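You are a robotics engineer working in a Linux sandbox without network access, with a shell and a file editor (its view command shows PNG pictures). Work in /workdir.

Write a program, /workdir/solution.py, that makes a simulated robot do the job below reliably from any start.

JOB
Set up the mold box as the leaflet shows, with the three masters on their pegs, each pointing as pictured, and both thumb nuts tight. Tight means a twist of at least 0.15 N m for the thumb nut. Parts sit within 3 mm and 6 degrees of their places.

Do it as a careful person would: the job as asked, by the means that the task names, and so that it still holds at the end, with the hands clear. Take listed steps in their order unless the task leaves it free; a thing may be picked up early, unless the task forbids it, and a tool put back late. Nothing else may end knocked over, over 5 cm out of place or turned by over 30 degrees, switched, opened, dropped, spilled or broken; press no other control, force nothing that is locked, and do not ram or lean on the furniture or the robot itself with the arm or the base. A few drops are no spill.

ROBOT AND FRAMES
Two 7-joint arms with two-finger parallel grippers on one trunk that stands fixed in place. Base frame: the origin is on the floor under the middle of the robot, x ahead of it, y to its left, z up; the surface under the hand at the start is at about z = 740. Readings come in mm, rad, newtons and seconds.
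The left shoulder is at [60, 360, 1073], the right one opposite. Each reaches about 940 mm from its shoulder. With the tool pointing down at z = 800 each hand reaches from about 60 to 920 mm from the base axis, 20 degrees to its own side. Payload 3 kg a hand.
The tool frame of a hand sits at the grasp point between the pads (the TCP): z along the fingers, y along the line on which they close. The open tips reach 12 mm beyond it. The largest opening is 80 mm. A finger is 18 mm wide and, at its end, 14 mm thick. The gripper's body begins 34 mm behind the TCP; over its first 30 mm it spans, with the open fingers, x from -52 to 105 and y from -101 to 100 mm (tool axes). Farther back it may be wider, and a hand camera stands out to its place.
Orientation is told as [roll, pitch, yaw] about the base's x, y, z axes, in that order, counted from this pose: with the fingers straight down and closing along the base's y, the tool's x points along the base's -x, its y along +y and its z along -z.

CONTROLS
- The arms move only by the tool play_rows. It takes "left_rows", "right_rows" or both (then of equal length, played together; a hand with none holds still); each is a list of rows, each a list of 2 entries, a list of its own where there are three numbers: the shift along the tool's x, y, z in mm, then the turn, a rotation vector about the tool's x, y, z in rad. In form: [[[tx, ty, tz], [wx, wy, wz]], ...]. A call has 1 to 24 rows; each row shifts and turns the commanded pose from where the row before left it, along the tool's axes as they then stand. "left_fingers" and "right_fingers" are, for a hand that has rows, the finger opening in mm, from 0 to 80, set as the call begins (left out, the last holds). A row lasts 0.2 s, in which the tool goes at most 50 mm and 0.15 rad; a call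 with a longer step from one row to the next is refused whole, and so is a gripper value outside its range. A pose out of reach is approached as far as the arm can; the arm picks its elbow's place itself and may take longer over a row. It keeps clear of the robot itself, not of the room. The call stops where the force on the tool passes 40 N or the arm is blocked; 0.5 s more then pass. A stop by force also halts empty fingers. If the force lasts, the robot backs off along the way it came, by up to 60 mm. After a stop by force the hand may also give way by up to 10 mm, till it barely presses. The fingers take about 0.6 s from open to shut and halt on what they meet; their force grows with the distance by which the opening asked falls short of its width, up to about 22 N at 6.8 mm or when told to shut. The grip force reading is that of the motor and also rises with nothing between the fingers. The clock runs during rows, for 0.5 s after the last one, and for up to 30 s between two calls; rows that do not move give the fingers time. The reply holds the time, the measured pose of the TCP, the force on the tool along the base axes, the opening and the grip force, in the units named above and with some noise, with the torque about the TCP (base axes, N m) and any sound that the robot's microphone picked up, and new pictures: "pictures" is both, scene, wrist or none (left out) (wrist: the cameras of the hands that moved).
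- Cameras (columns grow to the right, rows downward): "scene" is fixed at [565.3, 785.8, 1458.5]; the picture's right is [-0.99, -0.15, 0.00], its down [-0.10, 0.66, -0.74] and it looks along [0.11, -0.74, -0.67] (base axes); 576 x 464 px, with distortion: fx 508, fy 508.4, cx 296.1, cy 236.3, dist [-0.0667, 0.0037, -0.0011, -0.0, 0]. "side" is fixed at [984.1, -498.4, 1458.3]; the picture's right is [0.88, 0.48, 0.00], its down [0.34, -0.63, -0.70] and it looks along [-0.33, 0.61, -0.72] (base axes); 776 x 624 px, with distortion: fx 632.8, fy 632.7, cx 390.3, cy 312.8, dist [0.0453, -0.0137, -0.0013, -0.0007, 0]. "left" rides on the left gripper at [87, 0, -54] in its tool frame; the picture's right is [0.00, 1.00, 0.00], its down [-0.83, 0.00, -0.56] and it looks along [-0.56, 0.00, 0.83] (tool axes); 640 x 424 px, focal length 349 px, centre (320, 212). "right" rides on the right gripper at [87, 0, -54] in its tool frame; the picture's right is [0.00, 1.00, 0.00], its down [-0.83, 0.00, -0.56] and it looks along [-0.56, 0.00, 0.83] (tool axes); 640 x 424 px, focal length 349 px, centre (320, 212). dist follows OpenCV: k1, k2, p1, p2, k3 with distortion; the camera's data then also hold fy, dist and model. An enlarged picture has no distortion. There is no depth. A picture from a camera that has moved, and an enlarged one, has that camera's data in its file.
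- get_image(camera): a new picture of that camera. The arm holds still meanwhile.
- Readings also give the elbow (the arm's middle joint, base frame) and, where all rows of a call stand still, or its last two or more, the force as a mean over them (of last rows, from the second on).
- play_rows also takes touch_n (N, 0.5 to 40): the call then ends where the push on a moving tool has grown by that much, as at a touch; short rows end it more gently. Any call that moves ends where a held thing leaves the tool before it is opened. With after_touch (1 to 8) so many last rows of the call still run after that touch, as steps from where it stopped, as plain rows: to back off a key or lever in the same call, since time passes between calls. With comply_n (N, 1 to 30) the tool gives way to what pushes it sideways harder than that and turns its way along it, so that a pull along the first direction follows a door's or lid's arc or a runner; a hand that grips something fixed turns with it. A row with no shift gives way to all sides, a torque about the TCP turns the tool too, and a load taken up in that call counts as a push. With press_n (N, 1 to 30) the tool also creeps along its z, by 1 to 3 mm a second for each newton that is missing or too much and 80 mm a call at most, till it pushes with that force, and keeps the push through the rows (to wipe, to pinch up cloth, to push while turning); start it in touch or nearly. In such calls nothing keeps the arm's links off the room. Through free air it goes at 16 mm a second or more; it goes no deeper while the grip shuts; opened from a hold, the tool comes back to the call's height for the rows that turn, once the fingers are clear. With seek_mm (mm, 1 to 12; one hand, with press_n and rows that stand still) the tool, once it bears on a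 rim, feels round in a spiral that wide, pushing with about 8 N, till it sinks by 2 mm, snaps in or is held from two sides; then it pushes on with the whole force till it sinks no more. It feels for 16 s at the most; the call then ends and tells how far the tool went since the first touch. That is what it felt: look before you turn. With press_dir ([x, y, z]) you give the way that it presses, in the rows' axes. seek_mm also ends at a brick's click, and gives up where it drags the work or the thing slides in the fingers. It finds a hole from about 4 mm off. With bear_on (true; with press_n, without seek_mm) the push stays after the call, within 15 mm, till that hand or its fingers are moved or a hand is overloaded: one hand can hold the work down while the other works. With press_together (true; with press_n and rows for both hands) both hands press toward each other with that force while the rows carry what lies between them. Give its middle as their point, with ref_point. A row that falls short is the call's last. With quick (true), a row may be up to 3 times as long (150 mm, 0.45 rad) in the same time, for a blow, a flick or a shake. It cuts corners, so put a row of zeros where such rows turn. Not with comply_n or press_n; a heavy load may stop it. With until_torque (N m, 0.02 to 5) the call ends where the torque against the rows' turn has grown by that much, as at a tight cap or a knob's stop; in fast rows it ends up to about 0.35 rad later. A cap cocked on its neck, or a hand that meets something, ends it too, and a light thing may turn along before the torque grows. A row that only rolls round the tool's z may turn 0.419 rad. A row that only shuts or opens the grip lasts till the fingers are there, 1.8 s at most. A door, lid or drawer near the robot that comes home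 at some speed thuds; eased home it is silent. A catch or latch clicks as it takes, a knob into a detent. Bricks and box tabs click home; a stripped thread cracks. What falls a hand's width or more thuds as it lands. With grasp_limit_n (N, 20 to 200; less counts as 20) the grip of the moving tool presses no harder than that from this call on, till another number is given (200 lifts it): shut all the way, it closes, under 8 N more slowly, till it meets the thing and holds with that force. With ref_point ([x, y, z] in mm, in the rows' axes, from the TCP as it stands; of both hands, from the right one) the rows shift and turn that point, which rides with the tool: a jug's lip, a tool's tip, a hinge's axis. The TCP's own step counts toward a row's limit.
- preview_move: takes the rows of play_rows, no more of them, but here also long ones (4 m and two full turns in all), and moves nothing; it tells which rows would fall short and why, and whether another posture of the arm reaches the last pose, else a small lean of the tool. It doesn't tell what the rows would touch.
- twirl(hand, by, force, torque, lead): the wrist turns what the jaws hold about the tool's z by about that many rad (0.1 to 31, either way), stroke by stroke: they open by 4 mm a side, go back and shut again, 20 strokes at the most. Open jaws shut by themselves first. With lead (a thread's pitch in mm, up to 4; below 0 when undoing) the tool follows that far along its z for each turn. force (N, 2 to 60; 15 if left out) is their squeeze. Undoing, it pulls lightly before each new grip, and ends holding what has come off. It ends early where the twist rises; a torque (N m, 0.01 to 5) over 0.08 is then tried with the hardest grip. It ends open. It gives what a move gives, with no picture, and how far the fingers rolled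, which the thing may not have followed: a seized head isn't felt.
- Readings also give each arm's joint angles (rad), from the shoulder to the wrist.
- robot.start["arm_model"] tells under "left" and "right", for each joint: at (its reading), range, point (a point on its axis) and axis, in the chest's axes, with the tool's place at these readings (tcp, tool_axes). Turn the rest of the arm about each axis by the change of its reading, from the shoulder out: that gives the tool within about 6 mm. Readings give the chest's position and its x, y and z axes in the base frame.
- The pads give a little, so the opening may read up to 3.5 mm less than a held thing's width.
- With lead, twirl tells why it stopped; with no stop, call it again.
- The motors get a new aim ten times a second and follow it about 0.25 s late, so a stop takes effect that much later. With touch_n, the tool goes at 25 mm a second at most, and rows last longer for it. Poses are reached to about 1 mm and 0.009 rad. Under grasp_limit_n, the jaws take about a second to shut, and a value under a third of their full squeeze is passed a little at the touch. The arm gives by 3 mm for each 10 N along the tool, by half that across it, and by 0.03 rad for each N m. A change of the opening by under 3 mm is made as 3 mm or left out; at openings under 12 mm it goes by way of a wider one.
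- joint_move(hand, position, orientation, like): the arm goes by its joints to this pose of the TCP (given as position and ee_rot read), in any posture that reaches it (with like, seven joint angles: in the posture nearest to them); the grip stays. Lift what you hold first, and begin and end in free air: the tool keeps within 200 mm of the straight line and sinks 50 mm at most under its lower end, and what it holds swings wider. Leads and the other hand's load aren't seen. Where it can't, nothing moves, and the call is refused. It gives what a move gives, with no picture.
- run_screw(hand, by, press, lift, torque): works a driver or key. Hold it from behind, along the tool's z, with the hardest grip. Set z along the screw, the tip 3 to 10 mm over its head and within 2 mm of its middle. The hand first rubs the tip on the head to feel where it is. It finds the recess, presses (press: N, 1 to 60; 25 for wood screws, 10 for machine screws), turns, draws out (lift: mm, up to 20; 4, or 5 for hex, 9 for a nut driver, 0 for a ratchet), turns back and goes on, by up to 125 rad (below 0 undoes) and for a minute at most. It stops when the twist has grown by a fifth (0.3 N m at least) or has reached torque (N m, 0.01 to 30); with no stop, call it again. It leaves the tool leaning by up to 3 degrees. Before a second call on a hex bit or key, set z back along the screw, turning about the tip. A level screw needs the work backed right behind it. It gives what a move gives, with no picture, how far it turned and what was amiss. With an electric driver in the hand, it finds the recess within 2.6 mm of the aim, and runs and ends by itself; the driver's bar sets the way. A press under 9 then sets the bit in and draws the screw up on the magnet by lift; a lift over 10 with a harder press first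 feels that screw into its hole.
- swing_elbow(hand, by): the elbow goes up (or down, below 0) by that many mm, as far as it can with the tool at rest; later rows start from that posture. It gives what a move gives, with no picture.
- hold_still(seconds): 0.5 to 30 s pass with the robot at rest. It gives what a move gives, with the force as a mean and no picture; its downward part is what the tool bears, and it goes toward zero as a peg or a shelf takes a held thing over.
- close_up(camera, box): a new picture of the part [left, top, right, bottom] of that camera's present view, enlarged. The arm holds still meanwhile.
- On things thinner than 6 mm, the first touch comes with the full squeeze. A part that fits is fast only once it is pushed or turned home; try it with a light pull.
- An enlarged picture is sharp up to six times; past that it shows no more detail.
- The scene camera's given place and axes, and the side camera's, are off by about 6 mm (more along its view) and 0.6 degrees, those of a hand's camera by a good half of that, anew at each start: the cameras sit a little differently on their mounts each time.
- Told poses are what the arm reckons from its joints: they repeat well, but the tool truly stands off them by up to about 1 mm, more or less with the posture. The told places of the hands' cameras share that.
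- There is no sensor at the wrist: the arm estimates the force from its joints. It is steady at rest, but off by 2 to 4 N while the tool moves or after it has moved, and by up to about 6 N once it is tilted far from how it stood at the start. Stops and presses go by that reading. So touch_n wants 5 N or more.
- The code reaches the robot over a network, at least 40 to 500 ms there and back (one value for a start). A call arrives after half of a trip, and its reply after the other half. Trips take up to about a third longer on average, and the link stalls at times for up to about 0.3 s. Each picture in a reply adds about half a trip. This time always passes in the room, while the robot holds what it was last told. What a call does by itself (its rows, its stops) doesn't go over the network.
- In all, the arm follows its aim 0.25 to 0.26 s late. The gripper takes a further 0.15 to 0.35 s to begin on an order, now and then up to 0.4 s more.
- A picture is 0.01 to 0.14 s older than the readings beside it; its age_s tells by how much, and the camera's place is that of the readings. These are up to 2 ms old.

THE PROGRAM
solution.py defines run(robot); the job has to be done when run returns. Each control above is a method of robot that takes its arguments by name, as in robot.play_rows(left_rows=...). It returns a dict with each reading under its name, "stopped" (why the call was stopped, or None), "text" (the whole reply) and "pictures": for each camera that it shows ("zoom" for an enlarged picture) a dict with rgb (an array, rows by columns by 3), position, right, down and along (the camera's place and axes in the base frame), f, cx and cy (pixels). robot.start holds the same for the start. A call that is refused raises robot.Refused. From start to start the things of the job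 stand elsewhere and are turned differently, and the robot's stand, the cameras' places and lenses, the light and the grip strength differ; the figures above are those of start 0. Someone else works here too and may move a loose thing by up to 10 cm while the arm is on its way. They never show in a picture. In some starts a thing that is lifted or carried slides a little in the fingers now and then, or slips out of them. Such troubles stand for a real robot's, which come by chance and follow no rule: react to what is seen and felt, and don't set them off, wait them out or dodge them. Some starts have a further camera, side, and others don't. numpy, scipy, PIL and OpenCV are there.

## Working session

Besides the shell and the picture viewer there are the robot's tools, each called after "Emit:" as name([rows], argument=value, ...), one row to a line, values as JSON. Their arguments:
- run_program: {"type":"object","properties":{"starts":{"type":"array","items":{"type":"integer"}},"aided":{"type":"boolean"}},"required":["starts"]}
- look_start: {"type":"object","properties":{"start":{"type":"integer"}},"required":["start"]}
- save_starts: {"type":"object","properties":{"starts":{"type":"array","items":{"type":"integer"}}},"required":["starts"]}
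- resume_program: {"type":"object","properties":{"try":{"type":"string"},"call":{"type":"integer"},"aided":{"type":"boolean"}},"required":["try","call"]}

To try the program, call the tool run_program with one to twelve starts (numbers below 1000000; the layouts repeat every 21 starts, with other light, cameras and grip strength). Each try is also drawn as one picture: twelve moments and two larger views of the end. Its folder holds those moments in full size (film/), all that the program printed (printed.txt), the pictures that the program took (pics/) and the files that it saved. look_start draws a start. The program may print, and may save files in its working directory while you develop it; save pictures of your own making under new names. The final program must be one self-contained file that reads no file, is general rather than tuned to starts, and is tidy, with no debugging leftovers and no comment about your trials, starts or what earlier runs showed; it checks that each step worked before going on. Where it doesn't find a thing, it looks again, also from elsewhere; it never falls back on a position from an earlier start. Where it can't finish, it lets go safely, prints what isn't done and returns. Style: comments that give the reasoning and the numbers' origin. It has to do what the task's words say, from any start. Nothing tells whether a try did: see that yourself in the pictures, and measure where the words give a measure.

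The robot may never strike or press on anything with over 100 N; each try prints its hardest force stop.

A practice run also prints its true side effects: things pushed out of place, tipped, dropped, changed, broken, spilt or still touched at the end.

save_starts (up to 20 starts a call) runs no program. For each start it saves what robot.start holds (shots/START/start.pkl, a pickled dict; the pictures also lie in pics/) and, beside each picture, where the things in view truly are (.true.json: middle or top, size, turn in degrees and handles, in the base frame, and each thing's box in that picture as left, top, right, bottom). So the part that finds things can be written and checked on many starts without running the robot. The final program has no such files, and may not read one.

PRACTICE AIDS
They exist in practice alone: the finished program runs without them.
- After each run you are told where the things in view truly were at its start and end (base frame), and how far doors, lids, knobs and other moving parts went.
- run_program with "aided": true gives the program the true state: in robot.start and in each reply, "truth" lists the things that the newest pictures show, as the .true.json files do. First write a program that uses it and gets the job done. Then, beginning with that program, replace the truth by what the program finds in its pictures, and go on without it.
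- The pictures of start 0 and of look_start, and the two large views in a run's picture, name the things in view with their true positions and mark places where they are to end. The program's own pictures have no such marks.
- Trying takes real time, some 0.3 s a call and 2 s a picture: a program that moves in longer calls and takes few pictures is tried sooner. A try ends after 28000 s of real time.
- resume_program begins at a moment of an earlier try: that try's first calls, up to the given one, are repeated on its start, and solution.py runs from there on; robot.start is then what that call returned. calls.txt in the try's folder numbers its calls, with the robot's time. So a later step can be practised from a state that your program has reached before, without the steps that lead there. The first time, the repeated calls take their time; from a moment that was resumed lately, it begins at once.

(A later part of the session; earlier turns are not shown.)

```bash
cd /workdir && wc -l src/*.py && cat src/88_job.py
```

```text
    37 src/05_dbg.py
    94 src/10_geom.py
   237 src/20_arm.py
   129 src/30_shape.py
   217 src/40_parts.py
    55 src/45_colour.py
   125 src/50_fit.py
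   217 src/55_find.py
   258 src/60_scene.py
   286 src/70_plan.py
   248 src/80_work.py
   235 src/85_job.py
   379 src/88_job.py
  2517 total
# ---------------------------------------------------------------------------
# The job
# ---------------------------------------------------------------------------

# How far above its seat a part first meets what guides it.
ENTRY = {SHORT_WALL: GROOVE_DEPTH, LONG_WALL: WALL_HEIGHT, BAR: STUD_HEIGHT - WALL_TOP,
         NUT: STUD_HEIGHT - BAR_TOP, **{kind: PEG_HEIGHT for kind in MASTERS}}
QUARTER_TURN = pose(axes=about_z(math.pi / 2))
# After the masters, the leaflet has these in pairs: each seat and its opposite.
PAIRS = ((SHORT_WALL, pose((SHORT_WALL_X, 0, -GROOVE_DEPTH)) @ QUARTER_TURN),
         (LONG_WALL, pose((0, LONG_WALL_Y, -GROOVE_DEPTH))),
         (BAR, pose((STUD_X, 0, WALL_TOP)) @ QUARTER_TURN),
         (NUT, pose((STUD_X, 0, BAR_TOP))))
THREAD_LENGTH = 6.7  # a nut stands this far above its seat when its thread first takes
NUT_GRIP = 18.0  # the TCP over the bar while it turns a nut; the fingertips then clear the bar by 6 mm


class Job(Handler):
    def __init__(self, robot):
        super().__init__(robot)
        self.to_do = [kind.name for kind in MASTERS] + [kind.name for kind, _ in PAIRS for _ in range(2)]

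    def reach_to_spare(self, bases):
        """For poses of the base, the least stretch (mm) left over at any seat, for an upright
        hand. Walls come from the rack, which the left arm serves; either arm does the rest."""
        spare = []
        for kind, seat in PAIRS:
            for target in (seat, HALF_TURN @ seat):
                offsets, height = ((-20, 20), 46) if kind in WALLS else ((0,), 14)
                tools = [bases @ target @ pose((x, 0, height), DOWN) for x in offsets]
                spare.append(np.max([arm.posture(tool)[0] for tool in tools
                                     for arm in self.arms[:1 if kind in WALLS else 2]], 0))
        return np.min(spare, 0)

    def plan_drag(self):
        """The shortest pull on a stud that brings all seats within reach, or that comes nearest to it."""
        scene, options = self.scene, []
        fixed, loose = Relief(scene.things()[1:4]), self.relief()
        rim = at_height(along_outline(BASE.prisms[0].outline, 8)[0], 0)
        for stud in (-STUD_X, STUD_X):
            # The stud's top has to stay clear of the palm, 33 mm behind the TCP.
            point = apply(scene.base, (stud, 0, STUD_HEIGHT - 24))
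            for arm in self.arms:
                tools = np.array([pose(point, tool_axes(bearing(arm, point) + yaw * DEG, lean * DEG))
                                  for yaw in (0, -20, 20) for lean in range(0, -37, -6)])
                costs = reach_cost(arm, tools) + 10 * (1 + tools[:, 2, 2]) + np.repeat([0, 0.3, 0.3], 7)
                costs[Relief(scene.things()[1:]).headroom(tools, 30, 6) < 8] = np.inf
                for angle in np.arange(90, 271, 10) * DEG if np.isfinite(costs.min()) else ():
                    way = about_z(angle)[:, 0]
                    bases = dragged(scene.base, stud, way, 160)
                    rims = rim @ bases[:, :3, :3].transpose(0, 2, 1) + bases[:, None, :3, 3]
                    free = np.cumprod((fixed.under(rims, 3).max(1) == TABLE_Z)
                                      & (rims[..., 0].min(1) > scene.table_edge + 30))
                    moved, turned = np.transpose([apart(base, scene.base) for base in bases])
                    score = (5 * np.maximum(0, 26 - self.reach_to_spare(bases)) + moved + 80 * turned
                             + 3 * costs.min() + np.where(free, 0, np.inf))
                    k = np.argmin(score)
                    options.append((score[k], arm, tools[np.argmin(costs)], 4 * (k + 1) * way, bases[:k + 1]))
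        best = min(options, key=lambda option: option[0], default=[np.inf])
        if not np.isfinite(best[0]):
            raise Trouble("the base can't be drawn within reach")
        return best[1:]

    def draw_base_near(self):
        """A nut can only be turned by an upright hand, so a base that stands too far off is
        pulled closer by a stud, once the parts in its way have been moved."""
        scene = self.scene
        arm, tool, pull, bases = self.plan_drag()
        swept = [(BASE, base) for base in bases[::-4]]
        log(" drag", arm.name, fmt(tool @ pose(axes=DOWN)), pull.round(), fmt(bases[-1], scene.base), self.reach_to_spare(np.array([scene.base, bases[-1]])))  #DBG
        for part in list(scene.loose):
            if Relief(swept).under(apply(part.place, part.kind.points), 10).max() > TABLE_Z and not upright_wall(part):
                holder = self.take([part], np.eye(4))
                if not self.put_aside(holder, np.eye(4), swept):
                    raise Trouble(f"the {part.kind.name} can't be put out of the base's way")
        self.use(arm)
        self.travel(arm, raised(tool, 55), 30)
        before = scene.base
        self.track_base(arm, arm.picture())
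        self.check(arm, arm.move(scene.base @ inverse(before) @ tool, touch_n=10))
        arm.set_fingers(0)
        log("  stud", arm.opening)  #DBG
        start = arm.at
        if 2 < arm.opening < 8:
            # It slides at about 5 N; 20 N would mean that it has met something.
            arm.move(shifted(arm.aim, pull), touch_n=20)
        self.let_go(arm, 30)
        scene.base = bases[min(len(bases) - 1, int(np.linalg.norm((arm.at - start)[:2, 3]) / 4))]
        self.find_base_again(arm)

    def fetch_early(self, kind, seat):
        """Moves to a handy spot each part of this kind that the box, once it is built up to
        their step, would shut off so that they couldn't be taken straight to a seat."""
        scene = self.scene
        box = [(other, way @ place) for other, place in PAIRS[:PAIRS.index((kind, seat))] for way in (np.eye(4), HALF_TURN)]
        for part in [part for part in scene.loose if part.kind is kind]:
            scene.seated = box
            later = min((grasp.cost for way in (np.eye(4), HALF_TURN)
                         for grasp in self.options([part], way @ seat)), default=np.inf)
            scene.seated = []
            log(" later", kind.name, part.middle.round(), "%.1f" % later)  #DBG
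            if later > REGRIP:
                holder = self.take([part], seat)
                if not self.put_aside(holder, seat, [(other, scene.base @ place) for other, place in box]):
                    self.put_back(holder)

    def steps(self, drawn):
        """The leaflet's order. The star comes first of the masters, as its grip may need the
        most room; of a pair, the farther comes first."""
        steps = [(kind, drawn[kind]) for kind in (STAR, HEART, DROP)]
        for kind, seat in PAIRS:
            steps += sorted([(kind, seat), (kind, HALF_TURN @ seat)],
                            key=lambda step: -(self.scene.base @ step[1])[0, 3])
        return steps

    def plan_seating(self, arm, seat, turns=None):
        """The seat, turned in one of the ways that leave the part alike, in which this grip can
        set it down, and the opening to let go; or None."""
        kind = arm.load.kind
        seats = [seat @ way for way in turns or kind.alike]
        costs, which, openings = seating_cost(arm, self.relief(), kind, inverse(arm.load.place)[None],
                                              np.array([arm.opening + 0.7]), [self.scene.base @ s for s in seats])
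        return (seats[which[0]], openings[0]) if np.isfinite(costs[0]) else None

    def line_up(self, arm, seat):
        """Brings the held part over its seat by sight. Returns the plan for seating it, or None."""
        load, entry = arm.load, ENTRY[arm.load.kind]

        def tool(height):
            return raised(self.scene.base @ plan[0] @ inverse(load.place), entry + height)

        plan = self.plan_seating(arm, seat)
        if not plan:
            return None
        self.travel(arm, tool(22))
        for height in (10, 3):
            view = arm.picture()
            self.track_load(arm, view)
            self.track_base(arm, view)
            plan = self.plan_seating(arm, plan[0], [np.eye(4)])
            if not plan:
                return None
            self.check(arm, arm.creep(tool(height)))
        if apart(arm.at, tool(3))[0] > 0.6:
            self.check(arm, arm.creep(tool(3)))
        log("  hover", fmt(arm.at, tool(3)))  #DBG
        return plan

    def insert(self, arm, seat):
        """Puts the held part in its seat. Returns False, with the part still held, if this grip doesn't serve."""
        load, kind, scene = arm.load, arm.load.kind, self.scene
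        for _ in range(3):
            plan = self.line_up(arm, seat)
            if not plan:
                return False
            seat, opening = plan
            tool = scene.base @ seat @ inverse(load.place)
            if kind in WALLS:
                self.lead_in(arm, scene.base @ seat)
            if self.lower(arm, tool[2, 3] + THREAD_LENGTH * (kind is NUT)):
                break
            log("  it doesn't go in")  #DBG
            self.check(arm, arm.move(raised(arm.aim, tool[2, 3] + ENTRY[kind] + 22 - arm.aim[2, 3]), step=6))
        else:
            raise Trouble(f"the {kind.name} doesn't go in")
        log("  in", fmt(arm.at @ load.place, scene.base @ seat), arm.force)  #DBG
        if kind is NUT:
            # Half a turn starts the thread, so that the nut stays on when it is let go.
            arm.roll(min(math.pi, arm.twist - arm.twist_range[0] - 0.3), 0.2, until_torque=0.3)
        scene.seated.append((kind, seat))
        self.let_go(arm, opening)
        if kind is not NUT:
            self.confirm(arm)
        return True

    def lead_in(self, arm, target):
        """Starts a wall in its groove, where it has only 0.35 mm of play each way.

        An end that meets the rim makes the wall swing in the fingers, and jam. So the corner that
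        the camera sees goes in first and slides to the groove's end; the rest follows like a scissor blade.
        """
        load, lag = arm.load, inverse(arm.at) @ arm.aim
        way = math.copysign(1, load.place[0, 0])
        end = way * load.kind.corners[:, 0].max()
        # The corner's shift along the groove, its depth, and how much higher the far corner is.
        tools = [target @ pose((end + way * shift, 0, GROOVE_DEPTH - depth), turn((0, rise / end / 2, 0)))
                 @ pose((-end, 0, 0)) @ inverse(load.place) @ lag
                 for shift, depth, rise in ((0, -5, 0), (-1.5, -2, 5), (-1.5, 3.5, 5), (1, 3.5, 5), (0.3, 4.5, 0))]
        if load.kind is SHORT_WALL or self.lower(arm, tools[0][2, 3] + 3):
            stop = arm.move(*tools[1:], step=1, touch_n=14)
            log("  led", stop, fmt(arm.at, tools[-1]), arm.force)  #DBG
            self.check(arm, None)

    def lower(self, arm, level):
        """Lowers the held part by touch till the TCP is at this height; returns whether it got there.

        Friction or a chamfer may end a light push, so firmer ones follow. If the part
        then still bears on a rim, the hand feels round for the hole.
        """
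        sought = False
        for force in (8, 14, 14, 14, 14):
            before = arm.at[2, 3]
            # At 10 mm/s, the stop's delay of 0.25 s adds some 8 N.
            arm.move(raised(arm.aim, level - 3 - arm.aim[2, 3]), step=2, touch_n=force)
            log("  down", force, "%.1f" % (arm.at[2, 3] - level), arm.force)  #DBG
            if force > 8 and arm.at[2, 3] > max(before - 1, level + 1.5):
                if sought:
                    break
                arm.press(12, seek_mm=3)
                log("  sought %.1f" % (arm.at[2, 3] - level), arm.force)  #DBG
                sought = True
            self.check(arm, None)
            if arm.at[2, 3] < level + 1.5:
                break
        reached = arm.at[2, 3]
        # The arm gives 3 mm to 10 N, and would sink by that when it lets go.
        arm.move(raised(arm.aim, max(0, reached - arm.aim[2, 3])))
        return reached < level + 2.4

    def confirm(self, arm):
        """Checks from two sides that the last part put on sits in its seat. If it doesn't, it counts
        as loose again, but for a nut, which may be on its thread."""
        scene, first = self.scene, arm.picture()
        kind, seat = scene.seated[-1]
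        self.track_base(arm, first)
        before, aside = scene.base, math.copysign(1.3, np.mean(arm.twist_range) - arm.twist)
        second = self.look_at(arm, apply(before @ seat, kind.middle), yaw_of(arm.at) + aside, 200)
        self.track_base(arm, second)
        first.camera = scene.base @ inverse(before) @ first.camera  # the base ties the two views together
        target = scene.base @ seat
        others = [thing for thing in scene.things() if thing[0] is not kind or apart(thing[1], target)[0] > 1]
        result = max((fit(kind, raised(target, height), [first, second], stiffness(1.5, 3), (4, 2, 1, 0.7), others)
                      for height in (0, 4, 8)), key=lambda result: result.score - 0.01 * apart(result.place, target)[0])
        log("  confirm", kind.name, first.number, "%.2f %.2f/%d" % (result.support, result.detail, result.count), fmt(result.place, target), versus(kind, target, second))  #DBG
        for v in (first, second): note("confirm", v, kind=kind.name, place=result.place)  #DBG
        distance, angle = apart(result.place, target)
        # A wall with one end on the rim stands 4 mm proud; one that is in may still lean by 5 degrees.
        if result.support < 0.55 or distance > 2.3 or angle > (8 if kind in WALLS else 5) * DEG:
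            if kind is not NUT:
                scene.seated.pop()
                scene.loose.append(Part(kind, result.place))
            raise Trouble(f"the {kind.name} is not in its seat")

    def tighten(self, seat):
        """Runs the nut down its thread, stroke by stroke, till the hand can turn it no further."""
        scene = self.scene
        tools = [pose(apply(scene.base @ seat, (0, 0, NUT_GRIP)), tool_axes(yaw * DEG)) for yaw in range(0, 360, 20)]
        arm, tool = min(((arm, tool) for arm in self.arms for tool in tools),
                        key=lambda way: reach_cost(*way) + np.dot(apart(way[0].at, way[1]), (1 / 300, 1 / 3)))
        self.use(arm)
        self.travel(arm, raised(tool, 55), 38)
        self.track_base(arm, arm.picture())
        point = apply(scene.base @ seat, (0, 0, NUT_GRIP))
        self.check(arm, arm.move(pose(point, tool[:3, :3]), step=5, touch_n=12))
        run, (low, high) = 0.0, arm.twist_range
        for _ in range(14):
            self.check(arm, arm.roll(arm.twist - high + 0.45, 0.4)
                       or arm.creep(pose(point, tool_axes(yaw_of(arm.aim)))))
            arm.set_fingers(0)
            if not 20 < arm.opening < 27:
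                scene.seated.pop()
                scene.last_seen[NUT] = point
                self.let_go(arm, 38)
                raise Trouble("the thumb nut has come off its stud")
            # The thread is about five turns long from here; the last of them are made slowly.
            before, near = arm.twist, run > 24
            stop = arm.roll(arm.twist - low - (2.1 if near else 0.45), 0.16 if near else 0.4, until_torque=0.22)
            run += before - arm.twist
            log("  stroke %.1f" % run, fmt(arm.at)[:19], arm.opening, arm.force, arm.torque[2])  #DBG
            if (near or stop) and arm.twist > low + 1.8 and self.resists(arm):
                self.let_go(arm, 38)
                return self.confirm(arm)
            arm.set_fingers(38)
        self.let_go(arm, 38)
        raise Trouble("the thumb nut doesn't come tight")

    def resists(self, arm):
        """Turns on in small steps, and returns whether the nut takes more than the 0.15 N m asked.

        On a tight nut the pads slip, and its corners, 45 degrees apart, force them a millimetre
        open: against their squeeze of about 20 N that takes over 0.2 N m. The twist's reading
        errs by as much as that, so it only counts from 0.6 N m.
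        """
        openings, twists = [arm.opening], [0.0]
        for _ in range(12):
            arm.roll(0.13, 0.065)
            openings.append(arm.opening)
            twists.append(arm.torque[2])
            if openings[-1] > min(openings) + 0.9 or min(twists[-2:]) > 0.6:
                log("  TIGHT", openings, np.round(twists[1:], 2).tolist())  #DBG
                return True
        log("  free", openings, np.round(twists[1:], 2).tolist())  #DBG
        return False

    def fit_part(self, kind, seat):
        """Fetches a part of this kind and changes the grip on it till it can be seated."""
        arm = next((arm for arm in self.arms if arm.load), None)
        for _ in range(8):
            if arm is None:
                if not self.scene.lying(kind):
                    self.search(kind)
                arm = self.take(self.scene.lying(kind), seat)
            if kind is STAR and not self.socket_known and arm.load.place[2, 2] < -0.5:
                self.find_socket(arm)
            if (kind is not STAR or self.socket_known) and self.insert(arm, seat):
                return
            if self.put_aside(arm, seat):
                arm = None
            else:
                taker = self.hand_over(arm, seat)
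                if taker is None:
                    self.put_back(arm)
                arm = taker
        raise Trouble(f"no grip was found that seats the {kind.name}")

    def do_step(self, number, kind, seat):
        """One step of the leaflet, taken up from wherever an earlier attempt left it."""
        if len(self.scene.seated) <= number:
            self.fit_part(kind, seat)
        elif kind is not NUT:
            arm = self.nearest_arm(self.scene.base[:3, 3])
            point = apply(self.scene.base @ seat, kind.middle)
            self.look_at(arm, point, bearing(arm, point), 200)
            self.confirm(arm)
        if kind is NUT:
            self.tighten(seat)

    def persist(self, action, *arguments):
        """Tries again after trouble; every other time, a part still held is first laid down."""
        for attempt in range(10):
            try:
                holder = next((arm for arm in self.arms if arm.load), None)
                if self.scene and self.scene.base_lost:
                    self.find_base_again(holder or self.nearest_arm(self.scene.base[:3, 3]))
                elif holder and attempt % 2 == 0:
                    self.put_back(holder)
                return action(*arguments)
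            except (Trouble, ValueError, IndexError) as trouble:  # the last two: a fit with nothing to go on
                log("TROUBLE", trouble, "" if isinstance(trouble, Trouble) else "CRASH " + traceback.format_exc())  #DBG
                print(f"Trying again: {trouble}")
                self.socket_known, last = False, trouble
        raise Trouble(last)

    def work(self):
        self.persist(self.survey)
        drawn = self.persist(self.read_leaflet)
        log("drawn", {k.name: fmt(s) for k, s in drawn.items()})  #DBG
        for _ in range(3):
            if self.reach_to_spare(self.scene.base) < 14:
                self.persist(self.draw_base_near)
        if ONLY: self.steps = lambda drawn, steps=self.steps: [s for s in steps(drawn) if s[0].name in ONLY]  #DBG
        for number, (kind, seat) in enumerate(self.steps(drawn)):
            log("STEP", kind.name, fmt(seat))  #DBG
            self.persist(self.do_step, number, kind, seat)
            self.to_do.remove(kind.name)

    def finish(self):
        """Lays down what is still held and takes the hands clear."""
        for arm in self.arms:
            for action in [self.put_back] * bool(arm.load) + [self.park]:
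                try:
                    action(arm)
                except Trouble as trouble:
                    print(trouble)


def run(robot):
    job = Job(robot)
    try:
        job.work()
        print("The mold box is set up and both thumb nuts are tight.")
        log("DONE")  #DBG
    except Trouble as trouble:
        log("GAVE UP", trouble)  #DBG
        print(f"Not done, as {trouble}. Still to fit: {', '.join(job.to_do)}.")
    except Exception: log("CRASH", traceback.format_exc())  #DBG
    finally:
        job.finish()
    score(robot)  #DBG
```

```bash
cd /workdir && cat src/85_job.py src/70_plan.py
```

```text
# ---------------------------------------------------------------------------
# Taking, passing and setting down parts
# ---------------------------------------------------------------------------

REGRIP = 8.0  # the cost of a grip that has to be changed before the part can be seated


class Handler(Looker):
    """Gets a part into a hand in a grip with which that hand can seat it."""

    socket_known = False

    def seat_costs(self, arm, relief, kind, seat):
        """What it costs this arm to seat the part from each of the kind's grips."""
        targets = [self.scene.base @ seat @ way for way in kind.alike]
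        return seating_cost(arm, relief, kind, kind.grips, kind.widths, targets)[0]

    def options(self, parts, seat):
        """The grasps that these parts allow, with what it will cost to seat them from there; the best first."""
        kind, found = parts[0].kind, []
        reliefs = [self.relief(part) for part in parts]
        # Of the grips that need changing, one from the part's top sets it down upright,
        # and one from its underside is the easiest to pass on.
        upward = kind.grips[:, 2, 2]
        changed = REGRIP + (kind not in WALLS) * (2 - 2 * np.abs(upward) + 1.5 * (upward > 0))
        later = [np.minimum(changed, self.seat_costs(arm, reliefs[0], kind, seat)) for arm in self.arms]
        for skews in (askew(kind)[:1], askew(kind)[1:]):
            if min((grasp.cost for grasp in found), default=np.inf) > 4:
                found += [grasp for part, relief in zip(parts, reliefs) for arm, costs in zip(self.arms, later)
                          for grasp in grasps(arm, relief, part, kind.holds, skews, costs)]
        if not found:
            log(" rough")  #DBG
            found = [grasp for part, relief in zip(parts, reliefs) for arm in self.arms
                     for grasp in grasps(arm, relief, part, rough_holds(part))]
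        return sorted(found, key=lambda grasp: grasp.cost)[:60]

    def choose(self, parts, seat, current=None):
        """The best grasp of one of the parts, or a good one that is near the current."""
        found = self.options(parts, seat)
        if not found:
            self.scene.forget(parts[0])
            raise Trouble(f"the {parts[0].kind.name} can't be gripped where it lies")
        if current is None:
            return found[0]
        return min(found, key=lambda g: g.cost + 2 * (g.arm is not current.arm) + apart(g.tool, current.tool)[1])

    def take(self, parts, seat):
        """Looks at one of the parts from two sides, grips and lifts it. Returns the arm."""
        grasp, views = self.choose(parts, seat), []
        for _ in range(4):
            arm, part = grasp.arm, grasp.part
            log(" grasp", part.kind.name, arm.name, "cost %.1f" % grasp.cost, "grip", fmt(grasp.grip @ pose(axes=DOWN)), "open %.0f" % grasp.opening)  #DBG
            if not views or views[-1].hand != arm.name:
                aside = 0.9 if arm.posture(grasp.tool)[1] < np.mean(arm.twist_range) else -0.9
                views = [self.look_at(arm, part.middle, yaw_of(grasp.tool) + aside, 200, 80)]
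            self.travel(arm, raised(grasp.tool, 65))
            views.append(arm.picture())
            self.locate(part, views[-3:])
            planned, grasp = grasp, self.choose([part], seat, grasp)
            if grasp.arm is arm and np.all(np.less(apart(grasp.tool, planned.tool), (20, 0.4))):
                self.grip(grasp)
                return arm
        raise Trouble(f"no steady plan to grip the {parts[0].kind.name}")

    def grip(self, grasp):
        arm, part, kind = grasp.arm, grasp.part, grasp.part.kind
        # The fingers come in along their own plane, as nearly from above as that is.
        closing = grasp.tool[:3, 1]
        near = shifted(grasp.tool, 18 * unit((0, 0, 1) - closing[2] * closing))
        self.check(arm, arm.move(raised(near, 45), fingers=grasp.opening) or arm.move(near, step=15))
        arm.creep(grasp.tool, touch_n=9)
        log("  at grasp", fmt(arm.at, grasp.tool))  #DBG
        self.scene.forget(part)
        try:
            if apart(arm.at, grasp.tool)[0] > 3.5:
                arm.shunned.append(grasp.tool)
                raise Trouble(f"the fingers met something on their way to the {kind.name}")
            self.shut(arm, kind, grasp.tool @ inverse(grasp.grip), grasp.width)
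        except Trouble:
            self.let_go(arm, grasp.opening)
            raise
        rise = 62 if upright_wall(part) else 25
        self.check(arm, arm.move(raised(arm.aim, 8), step=4) or arm.move(raised(arm.aim, rise - 8), step=12))

    def shut(self, arm, kind, place, width):
        """Closes the fingers on the part at this pose, and checks its width and its look."""
        arm.set_fingers(0)
        # The pads give: the opening reads up to 3.5 mm less than the width.
        if arm.opening < 2 or not -5 < arm.opening - width < 4:
            raise Trouble(f"the fingers missed the {kind.name}")
        # They draw the part to the middle, but leave it where it is along them.
        place = inverse(arm.at) @ place
        x, y, z = apply(place, kind.points).T
        y = y[(np.abs(x) < 10) & (z > -7) & (z < 14)]
        place[1, 3] -= (y.min() + y.max()) / 2 if len(y) else 0
        arm.load = Part(kind, place)
        self.track_load(arm, arm.picture(), fresh=True)

    def let_go(self, arm, opening):
        """Opens the fingers and draws the hand up out of the way."""
        arm.load = None
        arm.set_fingers(opening)
        self.check(arm, arm.move(raised(arm.aim, 15), step=5) or arm.move(raised(arm.aim, 45), step=20))

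    def find_socket(self, arm):
        """Shows the star's underside to the other hand's camera: only one of its five
        points lies square to the socket."""
        other, load = self.other(arm), arm.load
        point = np.array([560, 30 * arm.side, 940])
        camera = pose(axes=tool_axes(arm.side * math.pi / 2, -60 * DEG)) @ CAMERA_NOMINAL
        looker = shifted(camera, point - 260 * camera[:3, 2] - camera[:3, 3]) @ inverse(CAMERA_NOMINAL)
        for slope in (25, 10):
            facing = np.array([0, -arm.side * math.cos(slope * DEG), -math.sin(slope * DEG)])
            tools = np.array([pose(point, swing((0, 0, -1), facing) @ about_z(spin)) @ inverse(load.place)
                              for spin in np.arange(0, 360, 15) * DEG])
            self.travel(arm, tools[np.argmin(reach_cost(arm, tools) + 5 * tools[:, 2, 2])])
            self.travel(other, looker)
            view, fingers = other.close_up(point, 35), fingers_of(arm)
            result = fit(STAR, arm.at @ load.place, [view], stiffness(3, 3), (5, 2.5, 1.2, 0.7), fingers)
            scores = [marking_strength(STAR, result.place @ t, [view], fingers) or 0 for t in STAR.looks[:5]]
            log("  socket", view.number, "%.2f" % result.support, fmt(result.place, arm.at @ load.place), np.round(scores, 2))  #DBG
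            note("socket", view, kind="star", place=result.place @ STAR.looks[np.argmax(scores)])  #DBG
            self.park(other)
            if result.support > 0.5 and sorted(scores)[-2] < 0.85 * max(scores) - 0.02:
                load.place, self.socket_known = load.place @ STAR.looks[np.argmax(scores)], True
                return
        raise Trouble("the star's socket can't be made out")

    def free_spots(self, relief, radius):
        """Bare places on the table, well back from its edge; those handy for both arms come first."""
        spots = at_height(np.mgrid[self.scene.table_edge + 70:800:20, -450:500:20].reshape(2, -1).T, TABLE_Z)
        spots = spots[relief.under(spots, round(radius) + 28) == TABLE_Z]
        distances = np.linalg.norm(spots - (self.scene.base[:3, 3] + (620, -50, TABLE_Z)) / 2, axis=1)
        order = np.argsort(distances)[:60]
        return spots[order], distances[order] / 100

    def put_aside(self, arm, seat, reserved=()):
        """Sets the part down on a free spot, turned so that it can be gripped for its seat.
        Returns whether this grip allows that."""
        kind, grip, relief = arm.load.kind, inverse(arm.load.place), Relief(self.scene.things() + list(reserved))
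        spots, costs = self.free_spots(relief, kind.radius)
        if not len(spots):
            return False
        yaws, foot = np.arange(0, 360, 20) * DEG, kind.corners[:, 2].min()
        places = np.array([pose(spot - (0, 0, foot), about_z(yaw)) for spot in spots for yaw in yaws])
        again = np.full(len(places), 2 * REGRIP)
        for second in self.arms:
            later = kind.costs + self.seat_costs(second, relief, kind, seat)
            for k in np.argsort(later)[:12]:
                again = np.minimum(again, later[k] + reach_cost(second, places @ kind.grips[k]))
        costs, options = np.repeat(costs, len(yaws)) + again, []
        # A part tipped by up to 30 degrees falls flat when it is let go; a wall stands if it is upright.
        for tip in (0,) if kind in WALLS else (0, -15, 15, -30, 30):
            tipped = pose(axes=turn(tip * DEG * grip[:3, 1]))
            tipped[2, 3] = foot - apply(tipped, kind.corners)[:, 2].min()
            tools = places @ tipped @ grip
            now, openings = pose_cost(arm, relief, raised(tools, 1.5), np.full(len(tools), arm.opening), (14,))
            k = np.argmin(costs + now)
            options.append((costs[k] + now[k] + abs(tip) / 8, tools[k], openings[k], places[k]))
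        cost, tool, opening, place = min(options, key=lambda option: option[0])
        log(" aside", kind.name, "cost %.1f" % cost, fmt(place))  #DBG
        if np.isfinite(cost):
            self.set_down(arm, tool, opening, 15)
            self.scene.loose.append(Part(kind, place))
        return np.isfinite(cost)

    def set_down(self, arm, tool, opening, doubt):
        """Lowers the hand by touch from `doubt` mm over this pose, and lets go."""
        self.travel(arm, raised(tool, doubt))
        stop = arm.creep(raised(tool, -3), touch_n=6)
        self.check(arm, stop if apart(arm.at, tool)[0] > doubt + 3 else None)
        self.let_go(arm, opening)

    def put_back(self, arm):
        """Lays down a part however it is held, to be looked for afresh."""
        kind = arm.load.kind
        log(" put back", kind.name)  #DBG
        spots = self.free_spots(self.relief(), kind.radius)[0]
        tools = np.array([pose(spot + (0, 0, 15), tool_axes(bearing(arm, spot))) for spot in spots])
        costs = pose_cost(arm, self.relief(), tools, np.full(len(tools), arm.opening), (20,))[0]
        if not np.isfinite(costs).any():
            raise Trouble(f"there is no room to lay the {kind.name} down")
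        tool = tools[np.argmax(np.isfinite(costs))]
        self.set_down(arm, tool, arm.opening + 20, 20 + 2 * kind.radius)
        self.scene.last_seen[kind] = tool[:3, 3]

    def hand_over(self, giver, seat):
        """Passes the part to the other hand, which turns it over or stands it up.
        Returns that arm, or None if this grip leaves it no room."""
        taker, kind, relief = self.other(giver), giver.load.kind, self.relief()
        grip = inverse(giver.load.place)
        # The taker seats it, or else holds it from its top so that it can be set down.
        costs = np.minimum(self.seat_costs(taker, relief, kind, seat),
                           np.where(kind.grips[:, 2, 2] < -0.7, REGRIP, np.inf)) + kind.costs
        options = []
        for cost, k in shared_grips(kind, grip, giver.opening + 1, costs, 12):
            extra, place = meeting(giver, taker, relief, kind, (grip, kind.grips[k]))
            options.append((cost + extra, k, place))
        cost, k, place = min(options, key=lambda option: option[0], default=(np.inf, None, None))
        if not np.isfinite(cost):
            return None
        log(" hand over", kind.name, "cost %.1f" % cost, fmt(kind.grips[k] @ pose(axes=DOWN)), (place @ grip)[:3, 2].round(2), (place @ kind.grips[k])[:3, 2].round(2))  #DBG
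        self.travel(giver, place @ grip)
        self.track_load(giver, giver.picture())
        place = giver.at @ giver.load.place
        try:
            self.travel(taker, place @ kind.grips[k] @ pose((0, 0, -130)), kind.widths[k] + 14)
            self.check(taker, taker.move(place @ kind.grips[k] @ pose((0, 0, -40)), step=15))
            # The two arms' reckonings differ by a millimetre or two.
            view = taker.picture()
            result = fit(kind, place, [view], stiffness(1.5, 1), (3, 1.5, 0.8), fingers_of(giver))
            log("  offered", view.number, "%.2f" % result.support, fmt(result.place, place))  #DBG
            note("offer", view, kind=kind.name, place=result.place)  #DBG
            place = result.place if result.support > 0.6 else place
            self.check(taker, taker.creep(place @ kind.grips[k], touch_n=10))
            taker.set_fingers(0)
            log("  taken", taker.opening, kind.widths[k], fmt(taker.at, place @ kind.grips[k]), taker.force)  #DBG
            if taker.opening < 2 or not -5 < taker.opening - kind.widths[k] < 4:
                raise Trouble(f"the {taker.name} hand missed the {kind.name}")
        except Trouble:
            self.withdraw(taker, kind.widths[k] + 14)
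            raise
        self.withdraw(giver, giver.opening + 13)
        self.shut(taker, kind, place, kind.widths[k])
        return taker

    def withdraw(self, arm, opening):
        """Opens the fingers, backs straight out and leaves the middle to the other hand."""
        arm.load = None
        arm.set_fingers(opening)
        arm.move(arm.aim @ pose((0, 0, -30)), step=6)
        arm.move(arm.aim @ pose((0, 0, -100)), step=20)
        self.park(arm)


# ---------------------------------------------------------------------------
# Planning: what the hand would touch, and which grips work at both ends
# ---------------------------------------------------------------------------


# The hand as boxes in the tool's frame, from the brief and from the other hand's pictures:
# ranges of x, |y| and z, and 1 where y counts from half the opening.
HAND_BOXES = np.array([
    (-9, 9, 0, 14.2, -13, 12, 1), (-10, 10, 7, 20, -21, -13, 1), (-10.5, 10.5, 11, 26, -33, -21, 1),  # finger
    (-20, 20, 0, 101, -65, -33, 0), (-30, 30, 0, 101, -100, -65, 0),  # body
    (-52, -28, 0, 17, -80, -45, 0),  # plug
    (74, 110, 0, 15, -80, -47, 0), (30, 74, 0, 8, -80, -68, 0),  # camera and its stalk
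    (-55, 55, 0, 55, -135, -100, 0), (-90, 90, 0, 90, -200, -135, 0)], np.float32)  # wrist


def hand_points():
    """Points on the boxes' fronts and sides for shut fingers, and the side to which opening moves each."""
    rows = []
    for x0, x1, y0, y1, z0, z1, finger in HAND_BOXES:
        gap = 4 if z1 > 0 else 6 if z1 > -50 else 15 if z1 > -90 else 30
        xs, ys, zs = (np.linspace(a, b, 1 + math.ceil(abs(b - a) / step))
                      for a, b, step in ((x0, x1, gap), (y0, y1, gap), (z1, z0, max(gap, 8))))
        rows += [(x, side * y, z, side * finger) for side in (1, -1) for x in xs for y in ys for z in zs
                 if z == z1 or x in (x0, x1) or y == y1 or (finger and y == y0)]
    rows = np.array(rows, np.float32)
    return rows[:, :3], rows[:, 3]


HAND, HAND_SIDES = hand_points()
# The underside of the wrist's housing, about the middle of joint 6.
WRIST_UNDERSIDE = at_height(np.mgrid[-45:46:18, -45:46:18].reshape(2, -1).T, -55)


def hand_at(tool, opening):
    return apply(tool, HAND + np.outer(HAND_SIDES, (0, opening / 2, 0)))


def hand_gap(tools, openings, points):
    """For each tool pose, how near its hand comes to any of the points."""
    tools = np.reshape(tools, (-1, 4, 4)).astype(np.float32)
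    x, y, z = np.moveaxis((points.astype(np.float32) - tools[:, None, :3, 3]) @ tools[:, :3, :3], -1, 0)
    gaps = []
    for x0, x1, y0, y1, z0, z1, finger in HAND_BOXES:
        out = np.abs(y) - finger * np.reshape(openings, (-1, 1)).astype(np.float32) / 2
        gaps.append(np.max([x0 - x, x - x1, y0 - out, out - y1, z0 - z, z - z1], 0).min(1))
    return np.min(gaps, 0)


class Relief:
    """The height of whatever stands at each square millimetre of the work area."""

    def __init__(self, things):
        self.heights = np.full((AREA_HIGH - AREA_LOW).astype(int), TABLE_Z, np.float32)
        slabs = []
        for shape, place in things:
            if shape is LEAFLET:
                slabs += [apply(place, at_height(rectangle(-211, 211, v, 200), 5 + (v + 4) * 1.73))
                          for v in range(-2, 150, 4)]
            elif not isinstance(shape, Kind):
                slabs += [apply(place, prism.corners) for prism in shape.prisms]
        layers = [(slab[:, 2].max(), slab) for slab in slabs]
        for shape, place in things:
            if isinstance(shape, Kind):
                # A part may lie aslant, so it is drawn as contours 2 mm apart.
                points = apply(place, shape.points)
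                layers += [(z, points[points[:, 2] > z - 2.1])
                           for z in np.arange(points[:, 2].max(), points[:, 2].min(), -2)]
        for z, points in sorted(layers, key=lambda layer: layer[0]):
            fill(self.heights, (points[:, :2] - AREA_LOW)[:, ::-1], float(z))
        self.widened = {}

    def under(self, points, margin):
        """The greatest height within `margin` mm of each point."""
        if margin not in self.widened:
            disc = cv2.getStructuringElement(cv2.MORPH_ELLIPSE, (2 * margin + 1,) * 2)
            self.widened[margin] = cv2.dilate(self.heights, disc)
        cells = np.clip(points[..., :2] - AREA_LOW + 0.5, 0, AREA_HIGH - AREA_LOW - 1).astype(int)
        return self.widened[margin][cells[..., 0], cells[..., 1]]

    def headroom(self, tools, openings, margin, load=None):
        """For each tool pose, how far hand and load could sink before they touch."""
        tools = np.reshape(tools, (-1, 4, 4)).astype(np.float32)
        points, sides = HAND, HAND_SIDES
        if load is not None:
            points, sides = np.r_[points, load], np.r_[sides, np.zeros(len(load))]
        spread = np.reshape(openings, (-1, 1, 1)) / 2 * sides[:, None] * tools[:, None, :3, 1]
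        points = points @ tools[:, :3, :3].transpose(0, 2, 1) + tools[:, None, :3, 3] + spread
        return np.min(points[..., 2] - self.under(points, margin), 1)


def at_rest(kind, result, views, relief, others):
    """The fit made to agree with what the part lies on.

    Nearly level over one flat top, it lies flat on that. Else it has at least to touch
    something, and a pose that floats or is sunk in loses support.
    """
    place = result.place
    axis = np.argmax(np.abs(place[2, :3]))
    up = place[:3, axis] * np.sign(place[2, axis])
    if apply(place, kind.corners)[:, 2].min() < TABLE_Z - 10:
        return Fit(place)
    if kind in WALLS and axis == 2:
        return result  # upright, it is in a slot
    middle = apply(place, kind.middle)
    flat = pose(middle, swing(up, (0, 0, 1))) @ shifted(place, -middle)
    points = apply(flat, kind.points)
    ground = relief.under(points, 0)
    if up[2] > math.cos(14 * DEG) and np.ptp(ground) < 1 and (axis == 2 or kind in WALLS + (BAR,)):
        flat = raised(flat, ground.max() - points[:, 2].min())
        level = carried_over(stiffness((3, 3, 0.3), (0.05, 0.05, 8)), pose(axes=flat[:3, :3]))
        return fit(kind, flat, views, level, (2, 1), others)
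    points = apply(place, kind.points)
    sunk = np.percentile(relief.under(points, 0) - points[:, 2], 90)
    afloat = np.min(points[:, 2] - relief.under(points, 2))
    return Fit(raised(place, np.clip(sunk, 0, 2)),
               result.support - 0.04 * np.clip(max(sunk, afloat) - 1.5, 0, 5), result.detail, result.count)


def reach_cost(arm, tools):
    """Infinite out of reach. It rises near full stretch and the wrist's stops, across the
    body, and round the poses at which this arm has failed before."""
    stretch, twist, bend, _ = arm.posture(tools)
    twist = np.minimum(twist - arm.twist_range[0], arm.twist_range[1] - twist)
    across = np.maximum(0, -arm.side * tools[..., 1, 3] - 50)
    cost = (np.maximum(0, 35 - stretch) / 25 + np.maximum(0, 0.7 - twist) * 2
            + np.maximum(0, 0.05 - bend) * 6 + across / 150)
    for failed in arm.shunned:
        alike = np.sum(tools[..., :3, :3] * failed[:3, :3], (-2, -1)) > 1 + 2 * math.cos(20 * DEG)
        cost = cost + 3 * (alike & (np.linalg.norm(tools[..., :2, 3] - failed[:2, 3], axis=-1) < 35))
    return np.where((stretch > 8) & (twist > 0.1) & (bend > -0.25), cost, np.inf)


def pose_cost(arm, relief, tools, widths, spares):
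    """The cost of having the hand at each pose round a part, and the opening to use.

    The fingers get the first of the `spares` (mm beyond the part's width) that has room.
    """
    cost = reach_cost(arm, tools) + np.where(tools[:, 2, 2] < -0.6, 0, np.inf)
    best, openings = np.full(len(tools), np.inf), np.zeros(len(tools))
    some = np.flatnonzero(np.isfinite(cost))
    wrists = arm.posture(tools[some])[3][:, None] + WRIST_UNDERSIDE
    some = some[np.all(wrists[..., 2] > relief.under(wrists, 10), 1)]
    some = some[relief.headroom(tools[some], widths[some], 1) > -0.5] if len(some) else some
    for k, spare in enumerate(spares if len(some) else ()):
        # Under 12 mm the gripper would go by way of a wider opening.
        opening = np.clip(widths[some] + spare, 13, 80)
        tight, easy = (relief.headroom(tools[some], opening, margin) for margin in (1, 4))
        # The arm yields 3 mm to 10 N, so half a millimetre too deep is only a light touch.
        here = cost[some] + 0.4 * k + np.select([easy > 2.5, easy > 0.9, tight > 0.9, tight > -0.5],
                                                [0, 0.4, 1.5, 3], np.inf)
        openings[some] = np.where(here < best[some], opening, openings[some])
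        best[some] = np.minimum(best[some], here)
    return best, openings


def seating_cost(arm, relief, kind, grips, widths, targets):
    """For each grip: the least cost of setting the part at a target, which one, and the opening."""
    # A nut is started by turning it about the tool's axis, so that has to be the nut's.
    apt = (grips[:, 2, 2] < -math.cos(4 * DEG)) | (kind is not NUT)
    costs, openings = np.full((2, len(targets), len(grips)), np.inf)
    for k, target in enumerate(targets if apt.any() else ()):
        costs[k, apt], openings[k, apt] = pose_cost(arm, relief, target @ grips[apt], widths[apt], (12, 7))
        if kind is NUT:  # the wrist needs room for that half turn
            costs[k, apt] += np.maximum(0, arm.twist_range[0] + 3.5 - arm.posture(target @ grips[apt])[1])
    which, every = np.argmin(costs, 0), np.arange(len(grips))
    return costs[which, every], which, openings[which, every]


def askew(kind):
    """Turns away from a true grip, with their cost, that bring a far part within reach.

    The closing pads draw the part into line: a bar swings round on the table, and
    a wall tips in its slot, which allows it about 6 degrees.
    """
    rolls = (0, -5, 5, -10, 10) if kind in WALLS else (0, -7, 7, -15, 15)
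    yaws = (0, -15, 15, -30, 30) if kind is BAR else (0, -10, 10, -20, 20) if kind in MASTERS else (0,)
    return [(roll * DEG, yaw * DEG, 1.5 * bool(roll or yaw) + abs(roll) / 8 + abs(yaw) / 20)
            for roll in rolls for yaw in yaws]


Grasp = collections.namedtuple("Grasp", "cost arm part grip width tool opening")


def grasps(arm, relief, part, holds, skews=((0, 0, 0),), later=0.0):
    """The ways in which the arm can take the part by these holds; `later` is what each will cost after."""
    (grips, widths, own_costs), found = holds, []
    for roll, yaw, extra in skews:
        tools = part.place @ grips
        # A wall tips about its foot, another part about the middle of the fingertips.
        pivots = apply(part.place, grips[:, :3, 3] * (1, 1, 0)) if upright_wall(part) else tools[:, :3] @ (0, 0, 9, 1)
        rolls = Rotation.from_rotvec(roll * unit(np.cross(tools[:, :3, 1], (0, 0, 1)))).as_matrix()
        changes = about_z(yaw) @ rolls
        tools[:, :3, 3] = pivots + np.einsum("kij,kj->ki", changes, tools[:, :3, 3] - pivots)
        tools[:, :3, :3] = changes @ tools[:, :3, :3]
        costs, openings = pose_cost(arm, relief, tools, widths / math.cos(yaw) + 30 * math.tan(abs(yaw)), (20, 13, 8))
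        costs += own_costs + later + extra
        found += [Grasp(costs[k], arm, part, grips[k], widths[k], tools[k], openings[k])
                  for k in np.flatnonzero(np.isfinite(costs))]
    return found


def rough_holds(part):
    """Holds from above at any angle, for a fallen part that none of its own fits where it lies.
    They only serve to get it out into the open; the narrowest and deepest are the steadiest."""
    kind, length = part.kind, np.ptp(part.kind.corners[:, 0])
    centres = apply(part.place, [kind.middle + (k * length, 0, 0)
                                 for k in ((0, -0.2, 0.2, -0.4, 0.4) if length > 50 else (0,))])
    ways = [(inverse(part.place) @ pose(centre + (0, 0, up), tool_axes(yaw * DEG, lean * DEG)), up / 8 + abs(lean) / 24)
            for centre in centres for up in range(0, 25, 4) for yaw in range(0, 360, 12) for lean in (0, 20, -20, -40)]
    grips, costs = (np.array(column) for column in zip(*ways))
    deep = [np.any((np.abs(x) < 6) & (z < 7)) for x, _, z in (apply(inverse(grip), kind.points).T for grip in grips)]
    grips, widths, costs = kind.centred(grips[deep], costs[deep])
    free = (widths > 4.5) & (widths < 62) & (hand_gap(grips, widths + 4, kind.points) > 1)
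    return grips[free], widths[free], (costs + widths / 6)[free]


def viewpoint(arm, relief, point, yaw, distance, opening=80, load=None):
    """A tool pose, as near to this yaw and distance as can be, whose camera looks at the point."""
    tools, costs = [], []
    for off in np.arange(-180, 180, 15) * DEG:
        for lean in np.arange(-36, 25, 12) * DEG:
            axes = tool_axes(yaw + off, lean)
            camera = pose(axes=axes) @ CAMERA_NOMINAL
            for farther in (0, 40, 90, 160, 260):
                tools.append(pose(point - (distance + farther) * camera[:3, 2] - camera[:3, 3], axes))
                costs.append(2 * abs(off) + 2 * abs(lean) + farther / 60)
    tools = np.array(tools)
    costs = costs + reach_cost(arm, tools)
    # Nearer than 330 mm to the trunk's axis the arm is in its own way.
    costs[tools[:, 0, 3] < 330] = np.inf
    for k in np.argsort(costs):
        if np.isfinite(costs[k]) and relief.headroom(tools[k], opening, 8, load)[0] > 20:
            return tools[k]
    return None


def shared_grips(kind, grip, width, costs, count):
    """Of the kind's grips with finite costs, the cheapest that a second hand can take
    while a first has this one: their indices, and their costs with the room counted in."""
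    first = [hand_at(grip @ pose((0, 0, -back)), width + spare) for back, spare in ((0, 0), (0, 12), (20, 12))]
    obstacles, found = np.concatenate(first + [kind.points[::2]]), []
    order = np.argsort(costs)[:np.sum(np.isfinite(costs))]
    for some in np.array_split(order, 1 + len(order) // 60):
        gaps = hand_gap(kind.grips[some], kind.widths[some], first[0]) if len(some) else []
        for k, gap in zip(some, gaps):
            if gap > 2.5:
                coming = np.array([kind.grips[k] @ pose((0, 0, -back)) for back in (0, 20, 45)])
                gap = min(gap, hand_gap(coming, kind.widths[k] + 14, obstacles).min())
                if gap > 2.5:
                    found.append((costs[k] + 6 / gap, k))
        if len(found) >= count:
            break
    return sorted(found)[:count]


def meeting(giver, taker, relief, kind, grips):
    """The cost and pose of the best way to hold the part in the air between the two hands,
    each of which comes from its own side and not from below."""
    places = np.tile(np.eye(4), (len(ATTITUDES), 1, 1))
    places[:, :3, :3], places[:, :3, 3] = ATTITUDES, (560, 0, 930) - ATTITUDES @ kind.middle
    costs = 0
    for arm, grip in zip((giver, taker), grips):
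        tools = places @ grip
        ahead, outward, up = tools[:, 0, 2], arm.side * tools[:, 1, 2], tools[:, 2, 2]
        costs = costs + reach_cost(arm, tools) + 2 * outward + 3 * up + 2 * np.maximum(0, -ahead)
        costs[(up > 0.15) | (outward > 0.3)] = np.inf
    for k in np.argsort(costs)[:20]:
        if relief.headroom(places[k] @ np.array(grips), 60, 10, None).min() > 10:
            return costs[k], places[k]
    return np.inf, None


def dragged(base, stud, way, length):
    """The base's poses, 4 mm apart, as the stud at this x is pulled along a line.

    It swings in behind the stud: friction acts as on a mass with a radius of gyration of 65 mm."""
    poses = []
    for _ in range(round(length / 4)):
        lever = stud * base[:3, 0]
        point = base[:3, 3] + lever + 4 * way
        axes = about_z(4 * np.cross(lever, way)[2] / (65 ** 2 + stud ** 2)) @ base[:3, :3]
        base = pose(point - stud * axes[:, 0], axes)
        poses.append(base)
    return np.array(poses)
```

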